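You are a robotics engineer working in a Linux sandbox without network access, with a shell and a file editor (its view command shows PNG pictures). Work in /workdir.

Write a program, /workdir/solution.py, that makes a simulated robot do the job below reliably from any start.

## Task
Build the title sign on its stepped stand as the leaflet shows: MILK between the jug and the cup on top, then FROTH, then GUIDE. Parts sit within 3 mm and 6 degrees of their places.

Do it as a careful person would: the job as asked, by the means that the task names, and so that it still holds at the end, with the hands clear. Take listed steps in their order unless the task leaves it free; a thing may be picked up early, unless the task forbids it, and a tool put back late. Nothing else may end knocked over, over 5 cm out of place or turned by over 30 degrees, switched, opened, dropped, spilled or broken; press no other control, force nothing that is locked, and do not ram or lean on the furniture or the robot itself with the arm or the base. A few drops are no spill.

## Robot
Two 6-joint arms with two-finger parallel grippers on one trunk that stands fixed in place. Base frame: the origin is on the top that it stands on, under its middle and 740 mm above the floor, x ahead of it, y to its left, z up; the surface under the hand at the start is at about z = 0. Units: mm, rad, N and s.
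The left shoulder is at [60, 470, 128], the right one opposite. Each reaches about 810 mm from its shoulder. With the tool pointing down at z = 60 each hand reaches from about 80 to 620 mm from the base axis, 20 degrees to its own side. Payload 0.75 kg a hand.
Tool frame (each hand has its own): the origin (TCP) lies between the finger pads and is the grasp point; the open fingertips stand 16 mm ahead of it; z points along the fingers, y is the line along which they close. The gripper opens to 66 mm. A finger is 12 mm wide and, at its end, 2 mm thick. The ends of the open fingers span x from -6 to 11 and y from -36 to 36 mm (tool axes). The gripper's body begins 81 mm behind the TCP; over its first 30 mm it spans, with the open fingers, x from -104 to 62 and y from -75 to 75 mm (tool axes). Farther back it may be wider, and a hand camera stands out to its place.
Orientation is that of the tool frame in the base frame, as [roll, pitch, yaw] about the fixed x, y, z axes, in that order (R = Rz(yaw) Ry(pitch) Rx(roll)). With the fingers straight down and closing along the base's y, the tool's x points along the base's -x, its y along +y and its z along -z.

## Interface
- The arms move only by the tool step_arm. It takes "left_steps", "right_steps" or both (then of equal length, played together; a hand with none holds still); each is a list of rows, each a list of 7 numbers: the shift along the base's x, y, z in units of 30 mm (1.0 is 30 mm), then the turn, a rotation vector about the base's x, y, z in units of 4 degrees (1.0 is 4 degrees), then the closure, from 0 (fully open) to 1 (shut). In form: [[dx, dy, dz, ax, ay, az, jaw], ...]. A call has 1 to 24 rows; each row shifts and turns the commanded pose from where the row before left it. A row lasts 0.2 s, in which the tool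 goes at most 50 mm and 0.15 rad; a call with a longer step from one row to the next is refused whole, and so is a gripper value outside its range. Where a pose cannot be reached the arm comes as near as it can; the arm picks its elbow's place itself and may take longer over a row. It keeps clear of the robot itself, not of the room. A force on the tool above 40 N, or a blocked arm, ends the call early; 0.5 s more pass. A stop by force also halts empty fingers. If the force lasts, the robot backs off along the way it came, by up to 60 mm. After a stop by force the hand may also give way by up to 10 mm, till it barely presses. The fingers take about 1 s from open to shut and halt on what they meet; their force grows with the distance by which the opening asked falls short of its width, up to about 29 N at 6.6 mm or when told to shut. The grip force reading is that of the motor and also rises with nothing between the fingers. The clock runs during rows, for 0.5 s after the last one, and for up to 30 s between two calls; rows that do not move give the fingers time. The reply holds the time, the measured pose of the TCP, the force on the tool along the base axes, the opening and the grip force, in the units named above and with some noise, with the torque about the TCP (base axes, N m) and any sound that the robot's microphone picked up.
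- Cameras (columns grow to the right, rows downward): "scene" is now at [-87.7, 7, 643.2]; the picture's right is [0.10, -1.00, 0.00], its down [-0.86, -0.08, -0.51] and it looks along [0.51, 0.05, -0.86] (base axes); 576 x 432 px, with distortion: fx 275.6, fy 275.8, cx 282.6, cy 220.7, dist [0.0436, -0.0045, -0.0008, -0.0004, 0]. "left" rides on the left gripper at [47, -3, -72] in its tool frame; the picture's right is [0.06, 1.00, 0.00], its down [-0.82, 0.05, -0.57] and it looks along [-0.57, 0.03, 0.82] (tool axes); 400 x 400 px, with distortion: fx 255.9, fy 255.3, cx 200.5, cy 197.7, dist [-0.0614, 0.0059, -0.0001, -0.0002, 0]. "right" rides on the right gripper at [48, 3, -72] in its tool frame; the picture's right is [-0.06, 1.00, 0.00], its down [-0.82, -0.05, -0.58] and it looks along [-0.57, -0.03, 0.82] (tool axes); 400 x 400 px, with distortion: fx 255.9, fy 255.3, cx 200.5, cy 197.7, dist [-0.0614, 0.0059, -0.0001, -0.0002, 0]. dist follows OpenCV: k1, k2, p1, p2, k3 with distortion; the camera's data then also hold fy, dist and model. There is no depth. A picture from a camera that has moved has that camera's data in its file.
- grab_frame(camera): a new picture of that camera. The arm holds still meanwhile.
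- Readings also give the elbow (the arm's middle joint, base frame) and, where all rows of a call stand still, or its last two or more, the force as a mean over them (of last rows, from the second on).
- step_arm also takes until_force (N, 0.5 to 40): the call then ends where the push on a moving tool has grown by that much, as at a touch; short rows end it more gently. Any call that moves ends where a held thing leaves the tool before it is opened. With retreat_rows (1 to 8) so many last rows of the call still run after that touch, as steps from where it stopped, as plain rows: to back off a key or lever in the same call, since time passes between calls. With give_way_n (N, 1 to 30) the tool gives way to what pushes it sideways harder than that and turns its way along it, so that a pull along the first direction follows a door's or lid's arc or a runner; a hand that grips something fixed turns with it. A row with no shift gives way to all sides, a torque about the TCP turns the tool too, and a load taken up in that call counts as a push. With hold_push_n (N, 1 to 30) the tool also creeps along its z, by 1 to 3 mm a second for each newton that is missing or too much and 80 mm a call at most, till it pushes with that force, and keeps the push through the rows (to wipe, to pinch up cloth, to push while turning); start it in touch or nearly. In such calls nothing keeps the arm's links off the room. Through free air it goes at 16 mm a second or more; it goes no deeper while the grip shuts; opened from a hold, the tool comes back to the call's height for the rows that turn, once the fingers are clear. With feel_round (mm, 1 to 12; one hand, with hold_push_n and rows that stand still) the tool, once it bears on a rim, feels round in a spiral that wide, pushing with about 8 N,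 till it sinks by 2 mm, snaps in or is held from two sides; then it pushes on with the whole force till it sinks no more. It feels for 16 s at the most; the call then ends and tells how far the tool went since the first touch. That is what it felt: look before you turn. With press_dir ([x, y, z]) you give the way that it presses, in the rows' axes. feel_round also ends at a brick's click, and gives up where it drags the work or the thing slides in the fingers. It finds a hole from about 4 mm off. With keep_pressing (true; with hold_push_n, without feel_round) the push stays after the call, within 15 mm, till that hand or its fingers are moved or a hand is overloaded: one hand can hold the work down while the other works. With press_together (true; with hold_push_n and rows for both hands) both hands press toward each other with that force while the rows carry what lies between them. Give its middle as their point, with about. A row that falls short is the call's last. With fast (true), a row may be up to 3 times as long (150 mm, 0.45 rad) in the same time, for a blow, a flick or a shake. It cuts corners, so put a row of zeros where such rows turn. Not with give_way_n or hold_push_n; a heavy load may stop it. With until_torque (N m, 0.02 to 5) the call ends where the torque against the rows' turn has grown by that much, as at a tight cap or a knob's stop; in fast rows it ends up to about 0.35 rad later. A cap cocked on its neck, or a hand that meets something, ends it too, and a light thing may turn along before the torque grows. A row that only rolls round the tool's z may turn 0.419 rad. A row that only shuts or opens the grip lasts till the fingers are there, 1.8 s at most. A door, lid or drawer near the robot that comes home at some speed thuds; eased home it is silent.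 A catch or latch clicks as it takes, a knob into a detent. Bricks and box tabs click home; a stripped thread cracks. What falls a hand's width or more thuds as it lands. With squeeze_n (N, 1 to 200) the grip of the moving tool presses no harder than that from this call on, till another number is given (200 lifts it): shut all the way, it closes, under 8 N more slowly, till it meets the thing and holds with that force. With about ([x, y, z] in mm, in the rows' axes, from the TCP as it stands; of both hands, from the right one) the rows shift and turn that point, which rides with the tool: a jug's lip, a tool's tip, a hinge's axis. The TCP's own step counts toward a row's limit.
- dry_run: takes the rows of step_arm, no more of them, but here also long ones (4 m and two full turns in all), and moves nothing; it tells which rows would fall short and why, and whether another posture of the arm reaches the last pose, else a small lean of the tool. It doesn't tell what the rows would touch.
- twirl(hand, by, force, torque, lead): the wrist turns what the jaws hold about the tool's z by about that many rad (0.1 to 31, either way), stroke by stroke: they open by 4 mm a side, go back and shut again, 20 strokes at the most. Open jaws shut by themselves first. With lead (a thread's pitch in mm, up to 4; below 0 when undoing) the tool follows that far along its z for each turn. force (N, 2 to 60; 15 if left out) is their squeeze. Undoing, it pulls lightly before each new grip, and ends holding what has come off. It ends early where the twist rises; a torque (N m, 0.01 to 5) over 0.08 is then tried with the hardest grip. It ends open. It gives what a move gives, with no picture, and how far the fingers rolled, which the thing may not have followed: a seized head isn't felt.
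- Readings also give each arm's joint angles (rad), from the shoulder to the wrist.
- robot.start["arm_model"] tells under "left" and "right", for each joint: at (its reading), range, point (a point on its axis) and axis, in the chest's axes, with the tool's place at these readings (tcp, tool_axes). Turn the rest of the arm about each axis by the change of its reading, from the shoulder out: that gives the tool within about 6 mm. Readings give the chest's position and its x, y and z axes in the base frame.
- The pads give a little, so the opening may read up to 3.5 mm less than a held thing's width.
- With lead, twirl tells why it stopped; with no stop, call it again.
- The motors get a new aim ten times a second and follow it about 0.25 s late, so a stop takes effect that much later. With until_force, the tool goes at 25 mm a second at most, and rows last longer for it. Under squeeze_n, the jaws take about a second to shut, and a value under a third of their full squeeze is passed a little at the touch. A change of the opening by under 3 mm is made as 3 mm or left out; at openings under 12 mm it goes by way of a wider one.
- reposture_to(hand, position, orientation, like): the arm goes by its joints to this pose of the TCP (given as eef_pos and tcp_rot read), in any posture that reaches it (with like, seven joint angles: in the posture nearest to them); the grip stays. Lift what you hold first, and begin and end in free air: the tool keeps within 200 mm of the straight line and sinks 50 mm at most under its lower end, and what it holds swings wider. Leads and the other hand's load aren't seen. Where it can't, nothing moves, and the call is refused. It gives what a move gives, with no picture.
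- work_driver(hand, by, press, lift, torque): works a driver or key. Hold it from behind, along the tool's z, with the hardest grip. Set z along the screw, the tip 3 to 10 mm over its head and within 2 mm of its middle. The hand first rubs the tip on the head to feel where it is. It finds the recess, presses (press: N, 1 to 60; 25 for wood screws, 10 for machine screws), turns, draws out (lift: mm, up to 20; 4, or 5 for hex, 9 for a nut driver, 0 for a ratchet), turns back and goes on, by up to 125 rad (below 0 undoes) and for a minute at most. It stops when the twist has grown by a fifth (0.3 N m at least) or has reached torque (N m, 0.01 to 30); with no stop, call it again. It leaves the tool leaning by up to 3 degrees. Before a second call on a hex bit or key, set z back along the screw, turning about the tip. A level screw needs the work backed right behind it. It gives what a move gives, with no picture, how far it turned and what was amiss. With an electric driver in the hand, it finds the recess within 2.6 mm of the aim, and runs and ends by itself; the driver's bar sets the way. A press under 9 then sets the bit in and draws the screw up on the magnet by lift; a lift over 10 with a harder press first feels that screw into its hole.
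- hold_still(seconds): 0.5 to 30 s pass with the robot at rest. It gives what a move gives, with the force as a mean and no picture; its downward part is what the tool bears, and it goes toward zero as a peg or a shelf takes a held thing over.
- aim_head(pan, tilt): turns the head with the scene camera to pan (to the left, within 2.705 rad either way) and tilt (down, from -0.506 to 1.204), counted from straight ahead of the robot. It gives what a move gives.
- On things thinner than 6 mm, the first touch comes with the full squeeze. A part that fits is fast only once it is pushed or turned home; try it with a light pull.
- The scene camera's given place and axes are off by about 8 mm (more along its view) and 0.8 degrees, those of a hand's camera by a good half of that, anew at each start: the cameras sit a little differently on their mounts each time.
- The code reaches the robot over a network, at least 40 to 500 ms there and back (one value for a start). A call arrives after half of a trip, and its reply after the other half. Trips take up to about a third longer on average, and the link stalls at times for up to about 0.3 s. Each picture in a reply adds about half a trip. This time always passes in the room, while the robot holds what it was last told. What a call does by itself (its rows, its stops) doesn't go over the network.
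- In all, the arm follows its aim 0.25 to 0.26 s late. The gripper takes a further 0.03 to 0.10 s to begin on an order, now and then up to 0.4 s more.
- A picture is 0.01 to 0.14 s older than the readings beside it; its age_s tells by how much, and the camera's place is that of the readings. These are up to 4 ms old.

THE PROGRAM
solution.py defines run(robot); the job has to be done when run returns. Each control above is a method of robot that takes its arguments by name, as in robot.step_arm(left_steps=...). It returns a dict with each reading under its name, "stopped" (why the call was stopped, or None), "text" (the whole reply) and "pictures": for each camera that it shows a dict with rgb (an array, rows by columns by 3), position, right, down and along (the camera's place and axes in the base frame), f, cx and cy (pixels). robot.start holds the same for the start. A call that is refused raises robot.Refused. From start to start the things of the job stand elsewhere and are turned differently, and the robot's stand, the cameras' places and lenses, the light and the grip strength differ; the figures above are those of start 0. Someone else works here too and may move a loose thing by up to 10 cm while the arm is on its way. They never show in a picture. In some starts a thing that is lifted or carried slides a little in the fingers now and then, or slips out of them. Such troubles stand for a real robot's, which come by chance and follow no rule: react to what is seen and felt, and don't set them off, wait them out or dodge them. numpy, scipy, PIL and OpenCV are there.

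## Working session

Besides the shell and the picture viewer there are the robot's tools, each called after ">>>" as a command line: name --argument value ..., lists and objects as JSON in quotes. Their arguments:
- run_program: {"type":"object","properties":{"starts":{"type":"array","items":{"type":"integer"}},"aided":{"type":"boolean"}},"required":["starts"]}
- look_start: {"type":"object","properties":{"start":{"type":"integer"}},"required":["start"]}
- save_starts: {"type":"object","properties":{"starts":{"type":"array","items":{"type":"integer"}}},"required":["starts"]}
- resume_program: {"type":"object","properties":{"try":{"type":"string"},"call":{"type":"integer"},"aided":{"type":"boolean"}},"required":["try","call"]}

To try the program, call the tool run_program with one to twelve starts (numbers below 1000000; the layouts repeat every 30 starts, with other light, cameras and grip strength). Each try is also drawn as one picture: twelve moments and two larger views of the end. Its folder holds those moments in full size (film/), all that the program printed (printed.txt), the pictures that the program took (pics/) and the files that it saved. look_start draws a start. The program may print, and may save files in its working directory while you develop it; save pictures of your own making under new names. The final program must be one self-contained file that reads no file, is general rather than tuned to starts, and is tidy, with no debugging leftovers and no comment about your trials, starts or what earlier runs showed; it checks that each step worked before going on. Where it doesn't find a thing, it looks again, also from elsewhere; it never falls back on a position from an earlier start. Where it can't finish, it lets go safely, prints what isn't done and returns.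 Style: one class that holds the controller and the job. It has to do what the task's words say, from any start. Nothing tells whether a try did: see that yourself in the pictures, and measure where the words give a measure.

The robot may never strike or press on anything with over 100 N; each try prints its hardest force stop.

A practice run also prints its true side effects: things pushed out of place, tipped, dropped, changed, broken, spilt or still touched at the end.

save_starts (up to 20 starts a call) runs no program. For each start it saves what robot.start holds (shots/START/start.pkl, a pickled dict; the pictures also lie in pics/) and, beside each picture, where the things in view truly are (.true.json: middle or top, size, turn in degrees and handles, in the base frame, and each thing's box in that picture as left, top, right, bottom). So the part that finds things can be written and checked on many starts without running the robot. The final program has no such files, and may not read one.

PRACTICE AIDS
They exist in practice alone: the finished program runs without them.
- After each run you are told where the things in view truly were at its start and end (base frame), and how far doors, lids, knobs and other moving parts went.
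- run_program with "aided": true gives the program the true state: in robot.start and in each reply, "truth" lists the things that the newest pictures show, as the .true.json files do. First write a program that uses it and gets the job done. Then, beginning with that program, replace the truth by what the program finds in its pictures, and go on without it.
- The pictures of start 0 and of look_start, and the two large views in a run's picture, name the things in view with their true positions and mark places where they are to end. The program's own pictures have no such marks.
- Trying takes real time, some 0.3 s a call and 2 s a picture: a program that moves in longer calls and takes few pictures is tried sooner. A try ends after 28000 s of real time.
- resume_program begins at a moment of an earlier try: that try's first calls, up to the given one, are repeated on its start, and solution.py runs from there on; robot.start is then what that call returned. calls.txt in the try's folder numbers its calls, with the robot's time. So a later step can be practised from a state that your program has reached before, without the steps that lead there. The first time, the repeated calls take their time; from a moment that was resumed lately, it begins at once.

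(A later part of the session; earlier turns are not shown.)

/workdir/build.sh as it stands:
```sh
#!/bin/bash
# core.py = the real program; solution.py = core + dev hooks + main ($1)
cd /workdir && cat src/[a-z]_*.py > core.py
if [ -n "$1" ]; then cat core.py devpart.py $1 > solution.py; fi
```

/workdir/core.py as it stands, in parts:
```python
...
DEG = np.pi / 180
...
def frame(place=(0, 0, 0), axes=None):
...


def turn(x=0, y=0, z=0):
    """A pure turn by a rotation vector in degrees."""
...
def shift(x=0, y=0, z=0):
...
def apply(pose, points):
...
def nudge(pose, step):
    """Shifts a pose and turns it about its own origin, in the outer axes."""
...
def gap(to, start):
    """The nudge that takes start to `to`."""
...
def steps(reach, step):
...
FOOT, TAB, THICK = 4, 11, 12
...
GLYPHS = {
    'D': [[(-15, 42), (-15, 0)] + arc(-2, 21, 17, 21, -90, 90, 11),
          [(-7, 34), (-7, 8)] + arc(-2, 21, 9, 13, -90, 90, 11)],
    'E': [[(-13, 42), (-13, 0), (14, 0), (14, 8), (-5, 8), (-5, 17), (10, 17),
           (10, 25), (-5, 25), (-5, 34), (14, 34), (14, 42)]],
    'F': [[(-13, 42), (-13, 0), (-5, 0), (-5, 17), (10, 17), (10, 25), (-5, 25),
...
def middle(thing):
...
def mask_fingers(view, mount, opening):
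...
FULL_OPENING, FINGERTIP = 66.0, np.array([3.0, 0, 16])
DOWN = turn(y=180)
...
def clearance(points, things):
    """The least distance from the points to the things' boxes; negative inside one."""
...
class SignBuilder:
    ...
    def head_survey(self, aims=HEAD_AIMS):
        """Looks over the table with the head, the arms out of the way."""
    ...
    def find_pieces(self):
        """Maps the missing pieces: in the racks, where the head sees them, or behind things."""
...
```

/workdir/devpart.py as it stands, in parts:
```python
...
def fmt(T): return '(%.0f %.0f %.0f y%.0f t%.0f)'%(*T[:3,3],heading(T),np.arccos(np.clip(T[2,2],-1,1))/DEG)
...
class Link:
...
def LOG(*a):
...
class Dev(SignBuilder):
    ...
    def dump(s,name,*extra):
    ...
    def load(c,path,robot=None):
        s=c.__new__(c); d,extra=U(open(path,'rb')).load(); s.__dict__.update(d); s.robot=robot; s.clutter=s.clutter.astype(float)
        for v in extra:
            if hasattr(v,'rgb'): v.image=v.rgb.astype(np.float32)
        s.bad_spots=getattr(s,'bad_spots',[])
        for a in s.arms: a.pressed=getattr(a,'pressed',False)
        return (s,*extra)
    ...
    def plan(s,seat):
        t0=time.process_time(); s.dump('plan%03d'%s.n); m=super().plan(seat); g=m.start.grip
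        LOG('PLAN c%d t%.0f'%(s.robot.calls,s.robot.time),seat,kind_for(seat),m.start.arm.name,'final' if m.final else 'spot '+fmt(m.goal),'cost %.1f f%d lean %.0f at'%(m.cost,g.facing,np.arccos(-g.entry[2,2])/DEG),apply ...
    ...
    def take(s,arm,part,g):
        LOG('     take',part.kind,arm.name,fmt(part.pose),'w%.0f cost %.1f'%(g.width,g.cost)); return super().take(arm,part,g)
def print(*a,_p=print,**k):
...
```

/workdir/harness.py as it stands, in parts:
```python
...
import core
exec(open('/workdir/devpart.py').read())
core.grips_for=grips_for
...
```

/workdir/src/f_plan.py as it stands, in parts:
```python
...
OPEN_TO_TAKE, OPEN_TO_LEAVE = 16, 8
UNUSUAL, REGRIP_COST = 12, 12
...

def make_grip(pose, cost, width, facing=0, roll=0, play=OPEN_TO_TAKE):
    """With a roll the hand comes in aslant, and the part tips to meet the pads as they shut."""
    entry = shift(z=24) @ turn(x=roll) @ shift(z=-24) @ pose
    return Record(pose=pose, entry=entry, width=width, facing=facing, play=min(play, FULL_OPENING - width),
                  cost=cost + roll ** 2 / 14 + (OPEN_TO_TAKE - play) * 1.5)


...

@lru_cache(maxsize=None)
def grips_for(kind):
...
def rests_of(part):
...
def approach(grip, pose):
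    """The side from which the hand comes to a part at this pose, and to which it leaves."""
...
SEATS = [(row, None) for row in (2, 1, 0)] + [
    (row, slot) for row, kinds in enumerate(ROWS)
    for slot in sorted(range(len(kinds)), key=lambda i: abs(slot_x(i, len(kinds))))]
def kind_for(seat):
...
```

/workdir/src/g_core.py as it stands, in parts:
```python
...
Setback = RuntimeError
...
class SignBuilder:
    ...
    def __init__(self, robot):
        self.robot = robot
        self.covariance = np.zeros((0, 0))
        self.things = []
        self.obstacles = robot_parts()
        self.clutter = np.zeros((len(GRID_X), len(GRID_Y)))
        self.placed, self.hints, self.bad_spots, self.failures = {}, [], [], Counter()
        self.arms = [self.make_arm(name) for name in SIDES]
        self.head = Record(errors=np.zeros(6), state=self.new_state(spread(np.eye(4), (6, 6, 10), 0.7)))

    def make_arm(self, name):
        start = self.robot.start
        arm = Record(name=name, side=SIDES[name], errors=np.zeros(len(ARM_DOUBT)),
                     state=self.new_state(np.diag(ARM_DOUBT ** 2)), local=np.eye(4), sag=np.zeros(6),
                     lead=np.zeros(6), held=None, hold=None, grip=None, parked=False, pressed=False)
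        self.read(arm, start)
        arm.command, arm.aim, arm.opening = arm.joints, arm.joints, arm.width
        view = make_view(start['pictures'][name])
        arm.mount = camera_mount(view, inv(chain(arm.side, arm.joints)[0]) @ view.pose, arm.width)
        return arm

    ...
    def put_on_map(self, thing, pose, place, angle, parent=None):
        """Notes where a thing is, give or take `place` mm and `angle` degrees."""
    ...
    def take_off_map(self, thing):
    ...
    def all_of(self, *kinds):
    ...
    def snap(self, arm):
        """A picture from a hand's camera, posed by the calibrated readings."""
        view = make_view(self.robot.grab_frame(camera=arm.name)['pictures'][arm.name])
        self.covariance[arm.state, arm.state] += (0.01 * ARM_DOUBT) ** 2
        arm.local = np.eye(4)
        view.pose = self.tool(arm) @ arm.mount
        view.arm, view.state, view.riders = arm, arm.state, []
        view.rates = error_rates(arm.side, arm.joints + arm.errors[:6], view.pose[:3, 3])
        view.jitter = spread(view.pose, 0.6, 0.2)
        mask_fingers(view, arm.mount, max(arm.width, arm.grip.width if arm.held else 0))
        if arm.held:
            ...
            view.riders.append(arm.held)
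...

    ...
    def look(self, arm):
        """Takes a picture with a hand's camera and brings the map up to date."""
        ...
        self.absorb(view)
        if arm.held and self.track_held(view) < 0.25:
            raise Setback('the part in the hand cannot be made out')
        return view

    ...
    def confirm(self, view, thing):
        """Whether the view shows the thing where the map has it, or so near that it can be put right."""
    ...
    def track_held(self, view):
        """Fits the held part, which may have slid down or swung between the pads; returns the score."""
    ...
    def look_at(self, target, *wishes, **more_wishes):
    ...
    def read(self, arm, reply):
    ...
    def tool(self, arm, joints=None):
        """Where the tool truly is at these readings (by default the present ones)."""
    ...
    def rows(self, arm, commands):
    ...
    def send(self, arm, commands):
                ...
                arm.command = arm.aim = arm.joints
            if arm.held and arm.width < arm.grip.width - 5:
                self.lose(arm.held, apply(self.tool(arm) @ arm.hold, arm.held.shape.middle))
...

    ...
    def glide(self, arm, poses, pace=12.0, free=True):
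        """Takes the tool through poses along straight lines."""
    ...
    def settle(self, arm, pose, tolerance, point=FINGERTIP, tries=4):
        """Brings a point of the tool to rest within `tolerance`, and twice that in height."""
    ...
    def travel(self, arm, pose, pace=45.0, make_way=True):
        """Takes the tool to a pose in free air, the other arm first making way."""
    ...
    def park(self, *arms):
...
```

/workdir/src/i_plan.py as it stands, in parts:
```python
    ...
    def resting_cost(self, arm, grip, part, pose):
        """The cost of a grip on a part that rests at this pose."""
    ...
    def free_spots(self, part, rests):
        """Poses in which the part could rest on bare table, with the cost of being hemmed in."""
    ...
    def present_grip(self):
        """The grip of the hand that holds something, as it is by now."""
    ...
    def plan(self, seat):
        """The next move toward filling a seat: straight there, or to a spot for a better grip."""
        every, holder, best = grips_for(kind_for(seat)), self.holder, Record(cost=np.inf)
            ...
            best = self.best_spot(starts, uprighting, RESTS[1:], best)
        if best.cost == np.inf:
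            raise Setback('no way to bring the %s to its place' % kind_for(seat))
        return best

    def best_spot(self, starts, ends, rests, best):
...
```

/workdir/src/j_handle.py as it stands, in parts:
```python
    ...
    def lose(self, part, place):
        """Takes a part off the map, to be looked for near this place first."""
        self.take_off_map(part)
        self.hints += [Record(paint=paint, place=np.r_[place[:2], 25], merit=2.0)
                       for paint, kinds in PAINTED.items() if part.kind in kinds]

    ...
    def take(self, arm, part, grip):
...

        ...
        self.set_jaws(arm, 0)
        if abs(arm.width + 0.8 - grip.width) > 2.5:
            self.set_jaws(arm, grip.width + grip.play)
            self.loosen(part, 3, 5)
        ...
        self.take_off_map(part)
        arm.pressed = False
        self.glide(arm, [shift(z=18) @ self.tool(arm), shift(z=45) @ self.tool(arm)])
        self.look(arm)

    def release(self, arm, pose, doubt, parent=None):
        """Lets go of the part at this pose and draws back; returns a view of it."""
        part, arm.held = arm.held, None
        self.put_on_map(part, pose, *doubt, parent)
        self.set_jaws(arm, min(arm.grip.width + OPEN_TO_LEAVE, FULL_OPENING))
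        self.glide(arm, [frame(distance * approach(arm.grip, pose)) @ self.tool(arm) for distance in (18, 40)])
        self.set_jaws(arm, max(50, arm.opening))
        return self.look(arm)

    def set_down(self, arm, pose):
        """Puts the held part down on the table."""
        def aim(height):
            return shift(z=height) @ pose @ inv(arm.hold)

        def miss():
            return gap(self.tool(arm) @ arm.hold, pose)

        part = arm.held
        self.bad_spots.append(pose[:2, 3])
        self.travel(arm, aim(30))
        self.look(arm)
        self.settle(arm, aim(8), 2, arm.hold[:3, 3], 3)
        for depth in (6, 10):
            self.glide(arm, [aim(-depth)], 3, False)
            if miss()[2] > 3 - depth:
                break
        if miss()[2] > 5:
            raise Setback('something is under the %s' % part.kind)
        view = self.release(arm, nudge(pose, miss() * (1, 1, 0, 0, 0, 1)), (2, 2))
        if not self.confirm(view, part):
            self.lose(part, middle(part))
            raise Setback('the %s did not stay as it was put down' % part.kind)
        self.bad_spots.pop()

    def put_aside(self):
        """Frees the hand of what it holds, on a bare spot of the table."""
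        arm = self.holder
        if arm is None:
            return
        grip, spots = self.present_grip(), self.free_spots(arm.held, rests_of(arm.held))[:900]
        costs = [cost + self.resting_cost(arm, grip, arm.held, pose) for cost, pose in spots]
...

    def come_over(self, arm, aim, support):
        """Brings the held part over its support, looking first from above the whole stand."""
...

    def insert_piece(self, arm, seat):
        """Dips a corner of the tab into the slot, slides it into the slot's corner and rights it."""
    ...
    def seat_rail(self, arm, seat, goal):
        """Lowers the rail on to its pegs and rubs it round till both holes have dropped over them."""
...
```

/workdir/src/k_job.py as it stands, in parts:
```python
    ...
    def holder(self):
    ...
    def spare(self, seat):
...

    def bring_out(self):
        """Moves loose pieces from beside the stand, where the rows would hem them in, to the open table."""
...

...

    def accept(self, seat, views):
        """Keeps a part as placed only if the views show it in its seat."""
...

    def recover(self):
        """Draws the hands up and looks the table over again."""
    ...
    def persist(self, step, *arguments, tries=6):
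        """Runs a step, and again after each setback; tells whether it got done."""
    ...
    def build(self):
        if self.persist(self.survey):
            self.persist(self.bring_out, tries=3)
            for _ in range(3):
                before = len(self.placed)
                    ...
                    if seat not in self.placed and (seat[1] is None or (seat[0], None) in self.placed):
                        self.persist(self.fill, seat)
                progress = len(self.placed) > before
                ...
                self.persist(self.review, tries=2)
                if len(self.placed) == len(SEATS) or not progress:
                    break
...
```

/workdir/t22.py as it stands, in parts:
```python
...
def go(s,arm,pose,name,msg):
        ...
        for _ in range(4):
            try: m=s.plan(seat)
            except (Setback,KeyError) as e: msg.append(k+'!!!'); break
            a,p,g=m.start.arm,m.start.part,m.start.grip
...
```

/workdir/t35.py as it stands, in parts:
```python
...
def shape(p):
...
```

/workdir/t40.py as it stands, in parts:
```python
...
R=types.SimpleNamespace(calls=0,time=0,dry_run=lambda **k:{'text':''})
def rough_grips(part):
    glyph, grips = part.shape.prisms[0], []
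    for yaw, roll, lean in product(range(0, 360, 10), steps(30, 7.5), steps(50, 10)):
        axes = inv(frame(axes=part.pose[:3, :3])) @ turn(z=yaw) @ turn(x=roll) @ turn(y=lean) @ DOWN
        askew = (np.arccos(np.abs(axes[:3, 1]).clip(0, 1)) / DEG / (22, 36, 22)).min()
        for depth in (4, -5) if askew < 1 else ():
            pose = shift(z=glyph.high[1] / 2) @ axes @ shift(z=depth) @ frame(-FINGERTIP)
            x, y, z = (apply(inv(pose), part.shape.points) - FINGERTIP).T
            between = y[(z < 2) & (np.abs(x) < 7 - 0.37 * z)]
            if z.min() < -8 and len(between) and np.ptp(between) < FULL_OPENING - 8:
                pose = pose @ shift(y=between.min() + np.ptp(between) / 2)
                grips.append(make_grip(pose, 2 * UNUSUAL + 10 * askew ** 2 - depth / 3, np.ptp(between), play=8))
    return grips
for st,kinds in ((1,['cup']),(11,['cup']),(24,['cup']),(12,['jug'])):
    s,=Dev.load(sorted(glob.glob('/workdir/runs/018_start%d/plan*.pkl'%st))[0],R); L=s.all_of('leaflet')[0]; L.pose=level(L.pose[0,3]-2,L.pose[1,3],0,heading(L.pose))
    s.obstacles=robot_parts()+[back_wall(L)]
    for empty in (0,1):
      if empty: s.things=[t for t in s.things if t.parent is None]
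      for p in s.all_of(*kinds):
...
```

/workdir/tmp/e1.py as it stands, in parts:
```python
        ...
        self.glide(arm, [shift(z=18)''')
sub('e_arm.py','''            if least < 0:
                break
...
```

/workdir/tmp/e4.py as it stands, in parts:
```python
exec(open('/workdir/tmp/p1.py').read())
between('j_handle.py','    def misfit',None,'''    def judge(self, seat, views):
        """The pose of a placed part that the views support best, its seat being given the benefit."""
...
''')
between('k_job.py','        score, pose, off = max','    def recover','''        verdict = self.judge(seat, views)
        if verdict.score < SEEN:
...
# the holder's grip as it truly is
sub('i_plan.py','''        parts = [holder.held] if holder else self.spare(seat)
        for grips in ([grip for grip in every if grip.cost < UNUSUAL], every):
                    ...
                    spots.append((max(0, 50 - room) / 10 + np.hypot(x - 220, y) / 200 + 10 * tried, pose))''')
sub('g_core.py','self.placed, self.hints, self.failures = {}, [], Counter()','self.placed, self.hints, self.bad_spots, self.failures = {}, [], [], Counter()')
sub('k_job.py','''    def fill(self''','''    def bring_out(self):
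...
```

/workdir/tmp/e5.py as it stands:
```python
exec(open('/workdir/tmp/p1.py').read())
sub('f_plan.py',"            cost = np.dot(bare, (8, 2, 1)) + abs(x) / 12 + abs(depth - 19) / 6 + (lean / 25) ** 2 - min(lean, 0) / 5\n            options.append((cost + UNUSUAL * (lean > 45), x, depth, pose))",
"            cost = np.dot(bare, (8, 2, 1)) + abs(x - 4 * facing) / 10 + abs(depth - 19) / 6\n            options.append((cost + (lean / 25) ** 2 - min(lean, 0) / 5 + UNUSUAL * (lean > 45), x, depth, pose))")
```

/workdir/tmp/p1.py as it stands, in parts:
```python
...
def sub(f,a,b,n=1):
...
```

```bash
cd /workdir && cat > tmp/e6.py <<'EOF'
exec(open('/workdir/tmp/p1.py').read())
sub('f_plan.py','play=OPEN_TO_TAKE):\n    """With a roll','play=OPEN_TO_TAKE, rough=False):\n    """With a roll')
sub('f_plan.py','''play=min(play, FULL_OPENING - width),
                  cost=cost''','''play=min(play, FULL_OPENING - width),
                  rough=rough, cost=cost''')
sub('f_plan.py','@lru_cache','''def rough_grips(part):
    """Grips that only enclose a piece as it now rests; it turns to suit the pads as they shut."""
    centre, grips = shift(z=part.shape.high[2] / 2), []
    for yaw, roll, lean in product(range(0, 360, 10), steps(30, 7.5), steps(50, 10)):
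        axes = frame(axes=part.pose[:3, :3].T) @ turn(z=yaw) @ turn(x=roll) @ turn(y=lean) @ DOWN
        askew = (np.arccos(np.abs(axes[:3, 1]).clip(0, 1)) / DEG / (22, 36, 22)).min()
        for depth in (4, -5) if askew < 1 else ():
            pose = centre @ axes @ shift(z=depth) @ frame(-FINGERTIP)
            x, y, z = (apply(inv(pose), part.shape.points) - FINGERTIP).T
            between = y[(z < 2) & (np.abs(x) < 7 - 0.37 * z)]
            if z.min() < -8 and len(between) and np.ptp(between) < FULL_OPENING - OPEN_TO_LEAVE:
                grips.append(make_grip(pose @ shift(y=(between.min() + between.max()) / 2),
                                       2 * UNUSUAL + 10 * askew ** 2 - depth / 3, np.ptp(between),
                                       play=OPEN_TO_LEAVE, rough=True))
    return grips


@lru_cache''')
sub('g_core.py','parked=False, pressed=False)','parked=False, pressed=False,\n                     unsure=False)')
sub('g_core.py','''        if arm.held and self.track_held(view) < 0.25:
''','''        if arm.held and not arm.unsure and self.track_held(view) < 0.25:
            arm.unsure = True
''')
sub('g_core.py','if arm.held and arm.width < arm.grip.width - 5:','if arm.held and arm.width < THICK - 5:')
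sub('g_core.py','mask_fingers(view, arm.mount, max(arm.width, arm.grip.width if arm.held else 0))','mask_fingers(view, arm.mount, arm.width + bool(arm.held))')
sub('j_handle.py','''        if abs(arm.width + 0.8 - grip.width) > 2.5:
''','''        if arm.width < THICK - 4 or abs(arm.width + 0.8 - grip.width) > 2.5 and not grip.rough:
''')
sub('j_handle.py','        arm.pressed = False\n','        arm.pressed, arm.unsure = False, grip.rough\n')
sub('j_handle.py','min(arm.grip.width + OPEN_TO_LEAVE, FULL_OPENING)','min(arm.width + 1 + OPEN_TO_LEAVE, FULL_OPENING)')
between('j_handle.py','    def release(','    def come_over','''    def release(self, arm, pose, doubt, parent=None):
        """Lets go of the part at this pose and draws back; returns a view of it."""
        part, arm.held = arm.held, None
        self.put_on_map(part, pose, *doubt, parent)
        self.set_jaws(arm, min(arm.width + 1 + OPEN_TO_LEAVE, FULL_OPENING))
        self.glide(arm, [frame(distance * approach(arm.grip, pose)) @ self.tool(arm) for distance in (18, 40)])
        self.set_jaws(arm, max(50, arm.opening))
        if arm.unsure:
            self.lose(part, middle(part))
        return self.look(arm)

    def set_down(self, arm, pose):
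        """Lowers the held part till it rests on the table, and lets go."""
        def aim(height):
            return shift(z=height) @ pose @ inv(arm.hold)

        def miss():
            return gap(self.tool(arm) @ arm.hold, pose)

        part = arm.held
        self.bad_spots.append(pose[:2, 3])
        self.travel(arm, aim(35))
        self.look(arm)
        self.settle(arm, aim(20 if arm.unsure else 8), 2, arm.hold[:3, 3], 3)
        for height in (10, 3, -4, -10) if arm.unsure else (-6, -10):
            self.glide(arm, [aim(height)], 3, False)
            if miss()[2] > height + 3:
                break
        if miss()[2] > 5 and not arm.unsure:
            arm.unsure = True
            raise Setback('the %s does not come down on the table' % part.kind)
        view = self.release(arm, nudge(pose, miss() * (1, 1, 0, 0, 0, 1)), (2, 2))
        if not arm.unsure and not self.confirm(view, part):
            self.lose(part, middle(part))
            raise Setback('the %s did not stay as it was put down' % part.kind)
        self.bad_spots.pop()

    def put_aside(self):
        """Frees the hand of what it holds, on a bare spot of the table."""
        arm = self.holder
        if arm is None:
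            return
        part, grip = arm.held, self.present_grip()
        as_held = frame(axes=(self.tool(arm) @ arm.hold)[:3, :3])
        as_held = shift(z=-apply(as_held, part.shape.points)[:, 2].min()) @ as_held
        for rests in (rests_of(part), [as_held]):
            spots = self.free_spots(part, rests)[:900]
            costs = [cost + self.resting_cost(arm, grip, part, pose) for cost, pose in spots]
            if min(costs, default=np.inf) < np.inf:
                return self.set_down(arm, spots[np.argmin(costs)][1])
            arm.unsure = True
        raise Setback('no room to put the %s down' % part.kind)

    def bring_out(self, part):
        """Moves a piece that is hard to get at, or lies awry, to the open table."""
        choices = product(self.arms, grips_for(part.kind) + rough_grips(part), [part], [part.pose])
        ways = self.ways(self.resting_cost, choices, None)[:40]
        if not ways:
            raise Setback('the %s cannot be reached' % part.kind)
        way = ways[7 * self.failures[part.kind] % len(ways)]
        self.failures[part.kind] += 1
        self.take(way.arm, part, way.grip)
        self.put_aside()

''')
sub('i_plan.py','''        if best.cost == np.inf:
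            raise Setback('no way to bring the %s to its place' % kind_for(seat))
        return best
''','''        return best if best.cost < np.inf else None
''')
sub('i_plan.py','"""The next move toward filling a seat: straight there, or to a spot for a better grip."""','"""The next move toward filling a seat, if there is one: straight there, or to a spot for a better grip."""')
between('k_job.py','    def bring_out','    def accept','''    def clear_round_stand(self):
        """Moves the loose pieces that the finished rows would hem in."""
        self.put_aside()
        for part in self.all_of(*GLYPHS):
            if part.parent is None and clearance(middle(part)[None], [self.stand]) < 50:
                self.bring_out(part)

    def fill(self, seat, patient):
        """Brings a part to a seat, by way of the table if the grip has to change.

        While patient, it leaves a piece that is hemmed in till others are out of the way.
        """
        kind = kind_for(seat)
        for _ in range(5):
            if self.holder and (self.holder.unsure or self.holder.held.kind != kind):
                self.put_aside()
            if not self.holder and not self.spare(seat):
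                self.head_survey() if seat[1] is None else self.find_pieces()
                if not self.spare(seat):
                    raise Setback('the %s cannot be found' % kind)
            move = self.plan(seat)
            if move is None:
                if self.holder:
                    self.put_aside()
                elif seat[1] is None or patient and not self.mishap:
                    return
                else:
                    self.bring_out(self.spare(seat)[0])
                continue
            arm, part, grip = move.start.arm, move.start.part, move.start.grip
            attempt = [(seat, arm.name, grip.facing), (seat, arm.name, id(grip.entry))]
            self.failures.update(attempt)
            if not arm.held:
                self.take(arm, part, grip)
            if move.final:
                view = self.seat_rail(arm, seat, move.goal) if seat[1] is None else self.insert_piece(arm, seat)
                self.placed[seat] = part
                return self.accept(seat, [view])
            self.set_down(arm, move.goal)
            self.failures.subtract(attempt)
        raise Setback('no good grip on the %s' % kind)

''')
sub('k_job.py','self.persist(self.bring_out, tries=3)\n            for _ in range(3):','self.persist(self.clear_round_stand, tries=3)\n            for round_ in range(3):')
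sub('k_job.py','self.persist(self.fill, seat)','self.persist(self.fill, seat, round_ == 0)')
sub('k_job.py','or not progress:','or round_ and not progress:')
sub('g_core.py',"        self.arms = [self.make_arm","        self.mishap = False\n        self.arms = [self.make_arm")
sub('j_handle.py','''        self.take_off_map(part)
        self.hints +=''','''        self.take_off_map(part)
        self.mishap = True
        self.hints +=''')
EOF
python tmp/e6.py && python - <<'EOF'
s=open('/workdir/devpart.py').read()
s=s.replace("m=super().plan(seat); g=m.start.grip","m=super().plan(seat); s.seat=seat\n        if m is None: return LOG('PRINT Setback: noplan',kind_for(seat))\n        g=m.start.grip")
s=s.replace("a.pressed=getattr(a,'pressed',False)","a.pressed=getattr(a,'pressed',False); a.unsure=getattr(a,'unsure',False)")
s=s.replace("        s.bad_spots=getattr","        s.mishap=getattr(s,'mishap',False); s.bad_spots=getattr")
s=s.replace("'w%.0f cost %.1f'%(g.width,g.cost))","'w%.0f cost %.1f'%(g.width,g.cost),'ROUGH'*g.rough)")
open('/workdir/devpart.py','w').write(s)
EOF
cat > main_drop.py <<'EOF'
START=int(os.getcwd().split('start')[-1]) if 'start' in os.getcwd() else 0
class Dropper(Dev):
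    """opens the fingers at a random moment of a carry"""
    victim=None
    def arm_drop(s,rs): s.victim=[rs.choice([0,1,1,1,1,2]),rs.uniform(.15,1)]
    def send(s,arm,commands):
        if s.victim and arm.held and len(commands)>3 and s.carrying:
            if s.victim[0]==0:
                k=max(1,int(len(commands)*s.victim[1])); s.victim=None; super().send(arm,commands[:k]); o=arm.opening; arm.opening=min(66,arm.width+12)
                s.robot.step_arm(**{arm.name+'_steps':s.rows(arm,[arm.command]*3)}); arm.opening=o
                LOG('PRINT Setback: INJECTED',arm.held.kind,fmt(s.tool(arm)@arm.hold)); return super().send(arm,[arm.command])
            s.victim[0]-=1
        super().send(arm,commands)
    def set_jaws(s,arm,o):
        s.carrying=o==0; super().set_jaws(arm,o)
class Collect(Dropper):
    def build(s):
        rs=np.random.RandomState(START); s.persist(s.survey)
        for seat in SEATS[:6]: s.persist(s.fill,seat,True,tries=2)
        for seat in [(1,2),(1,0),(0,0),(2,3),(1,1),(2,0),(1,4)]:
            if not s.spare(seat): continue
            s.arm_drop(rs); s.hints=[]; s.persist(s.fill,seat,True,tries=1)
            if not s.hints: continue
            try:
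                s.recover(); p=s.hints[0].place.copy(); p[2]=60 if clearance(p[None],[s.stand])<10 else 25; idx=[]
                for az in (-50,0,50): idx.append(s.look_at(p,200,az,65).n)
                r=s.robot.hold_still(seconds=.5); LOG('DROPPED',kind_for(seat),p.round().tolist(),idx,[(t['centre'],t['yaw'],t['tilt']) for t in r.get('truth',{}).get('things',r.get('truth',[])) if t['name'].lower() in('letter '+kind_for(seat).lower(),) or kind_for(seat)=='jug' and 'jug' in t['name']] if isinstance(r.get('truth'),dict) else [(t['centre'],t['yaw'],t['tilt']) for t in r.get('truth',[]) if t['name'].lower()=='letter '+kind_for(seat).lower() or kind_for(seat)=='jug' and 'jug' in t['name']])
            except Exception as e: LOG('PRINT collect',repr(e))
        s.park(*s.arms)
def run(robot):
    s=(Collect if START>=1000 else Dev)(Link(robot))
    try: s.build()
    except Exception: print(traceback.format_exc()[-900:])
    s.dump('end'); print('t',s.robot.time,'calls',s.robot.calls,'views',s.n,'cpu %.0f'%time.process_time())
EOF
./build.sh main_drop.py && python -c "import solution" && sed -i "s/            try: m=s.plan(seat)/            try: m=s.plan(seat); m.start/; s/except (Setback,KeyError)/except (Setback,KeyError,AttributeError)/" t22.py && (python t22.py 3 5 6 8 & python t22.py 9 13 14 15; wait)
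```

```text
3 28s relays 1 jug>r13 cup?
9 28s relays 2 K>l17 cup? H>l16
13 29s relays 4 I>l19 K>l17 [noway put] cup? H>l16 D=l14 E>l16
5 30s relays 4 I>l17 K>l16 H>l16 D=l9 E>l16
14 22s relays 0 cup?
6 26s relays 4 M>r15 K>l18 jug>r13 cup? R>r16
15 24s relays 1 K>l16 cup? H=l10
8 23s relays 4 I>l18 K>l16 cup? H>l16 D=l13 E>l16
```

```bash
cd /workdir && mkdir -p tmp/old && cat tmp/src_018/[a-z]_*.py > tmp/old/core.py && sed -i 's/            if least < 0:/            if least < -2:/' tmp/old/core.py && cp harness.py t22.py tmp/old/ && cd tmp/old && sed -i "s/,'ROUGH'\*g.rough//" harness.py && (python t22.py 5 6 & python t22.py 9 13; wait)
```

```text
9 20s relays 2 K>l15 cup? H>l17
5 25s relays 4 I>l15 K>l15 H>l17 E>l15
13 23s relays 4 I>l16 K>l15 cup? H>l17 D=l12 E>l16
6 24s relays 4 M>r15 K>l18 jug>r13 cup? R>r16
```

```bash
cd /workdir && sed -i 's/rs=np.random.RandomState(START); s.persist(s.survey)/rs=np.random.RandomState(START); s.persist(s.survey); s.persist(s.clear_round_stand,tries=3)/' main_drop.py && ./build.sh main_drop.py && python -c "import solution"
```

```text
(no output)
```

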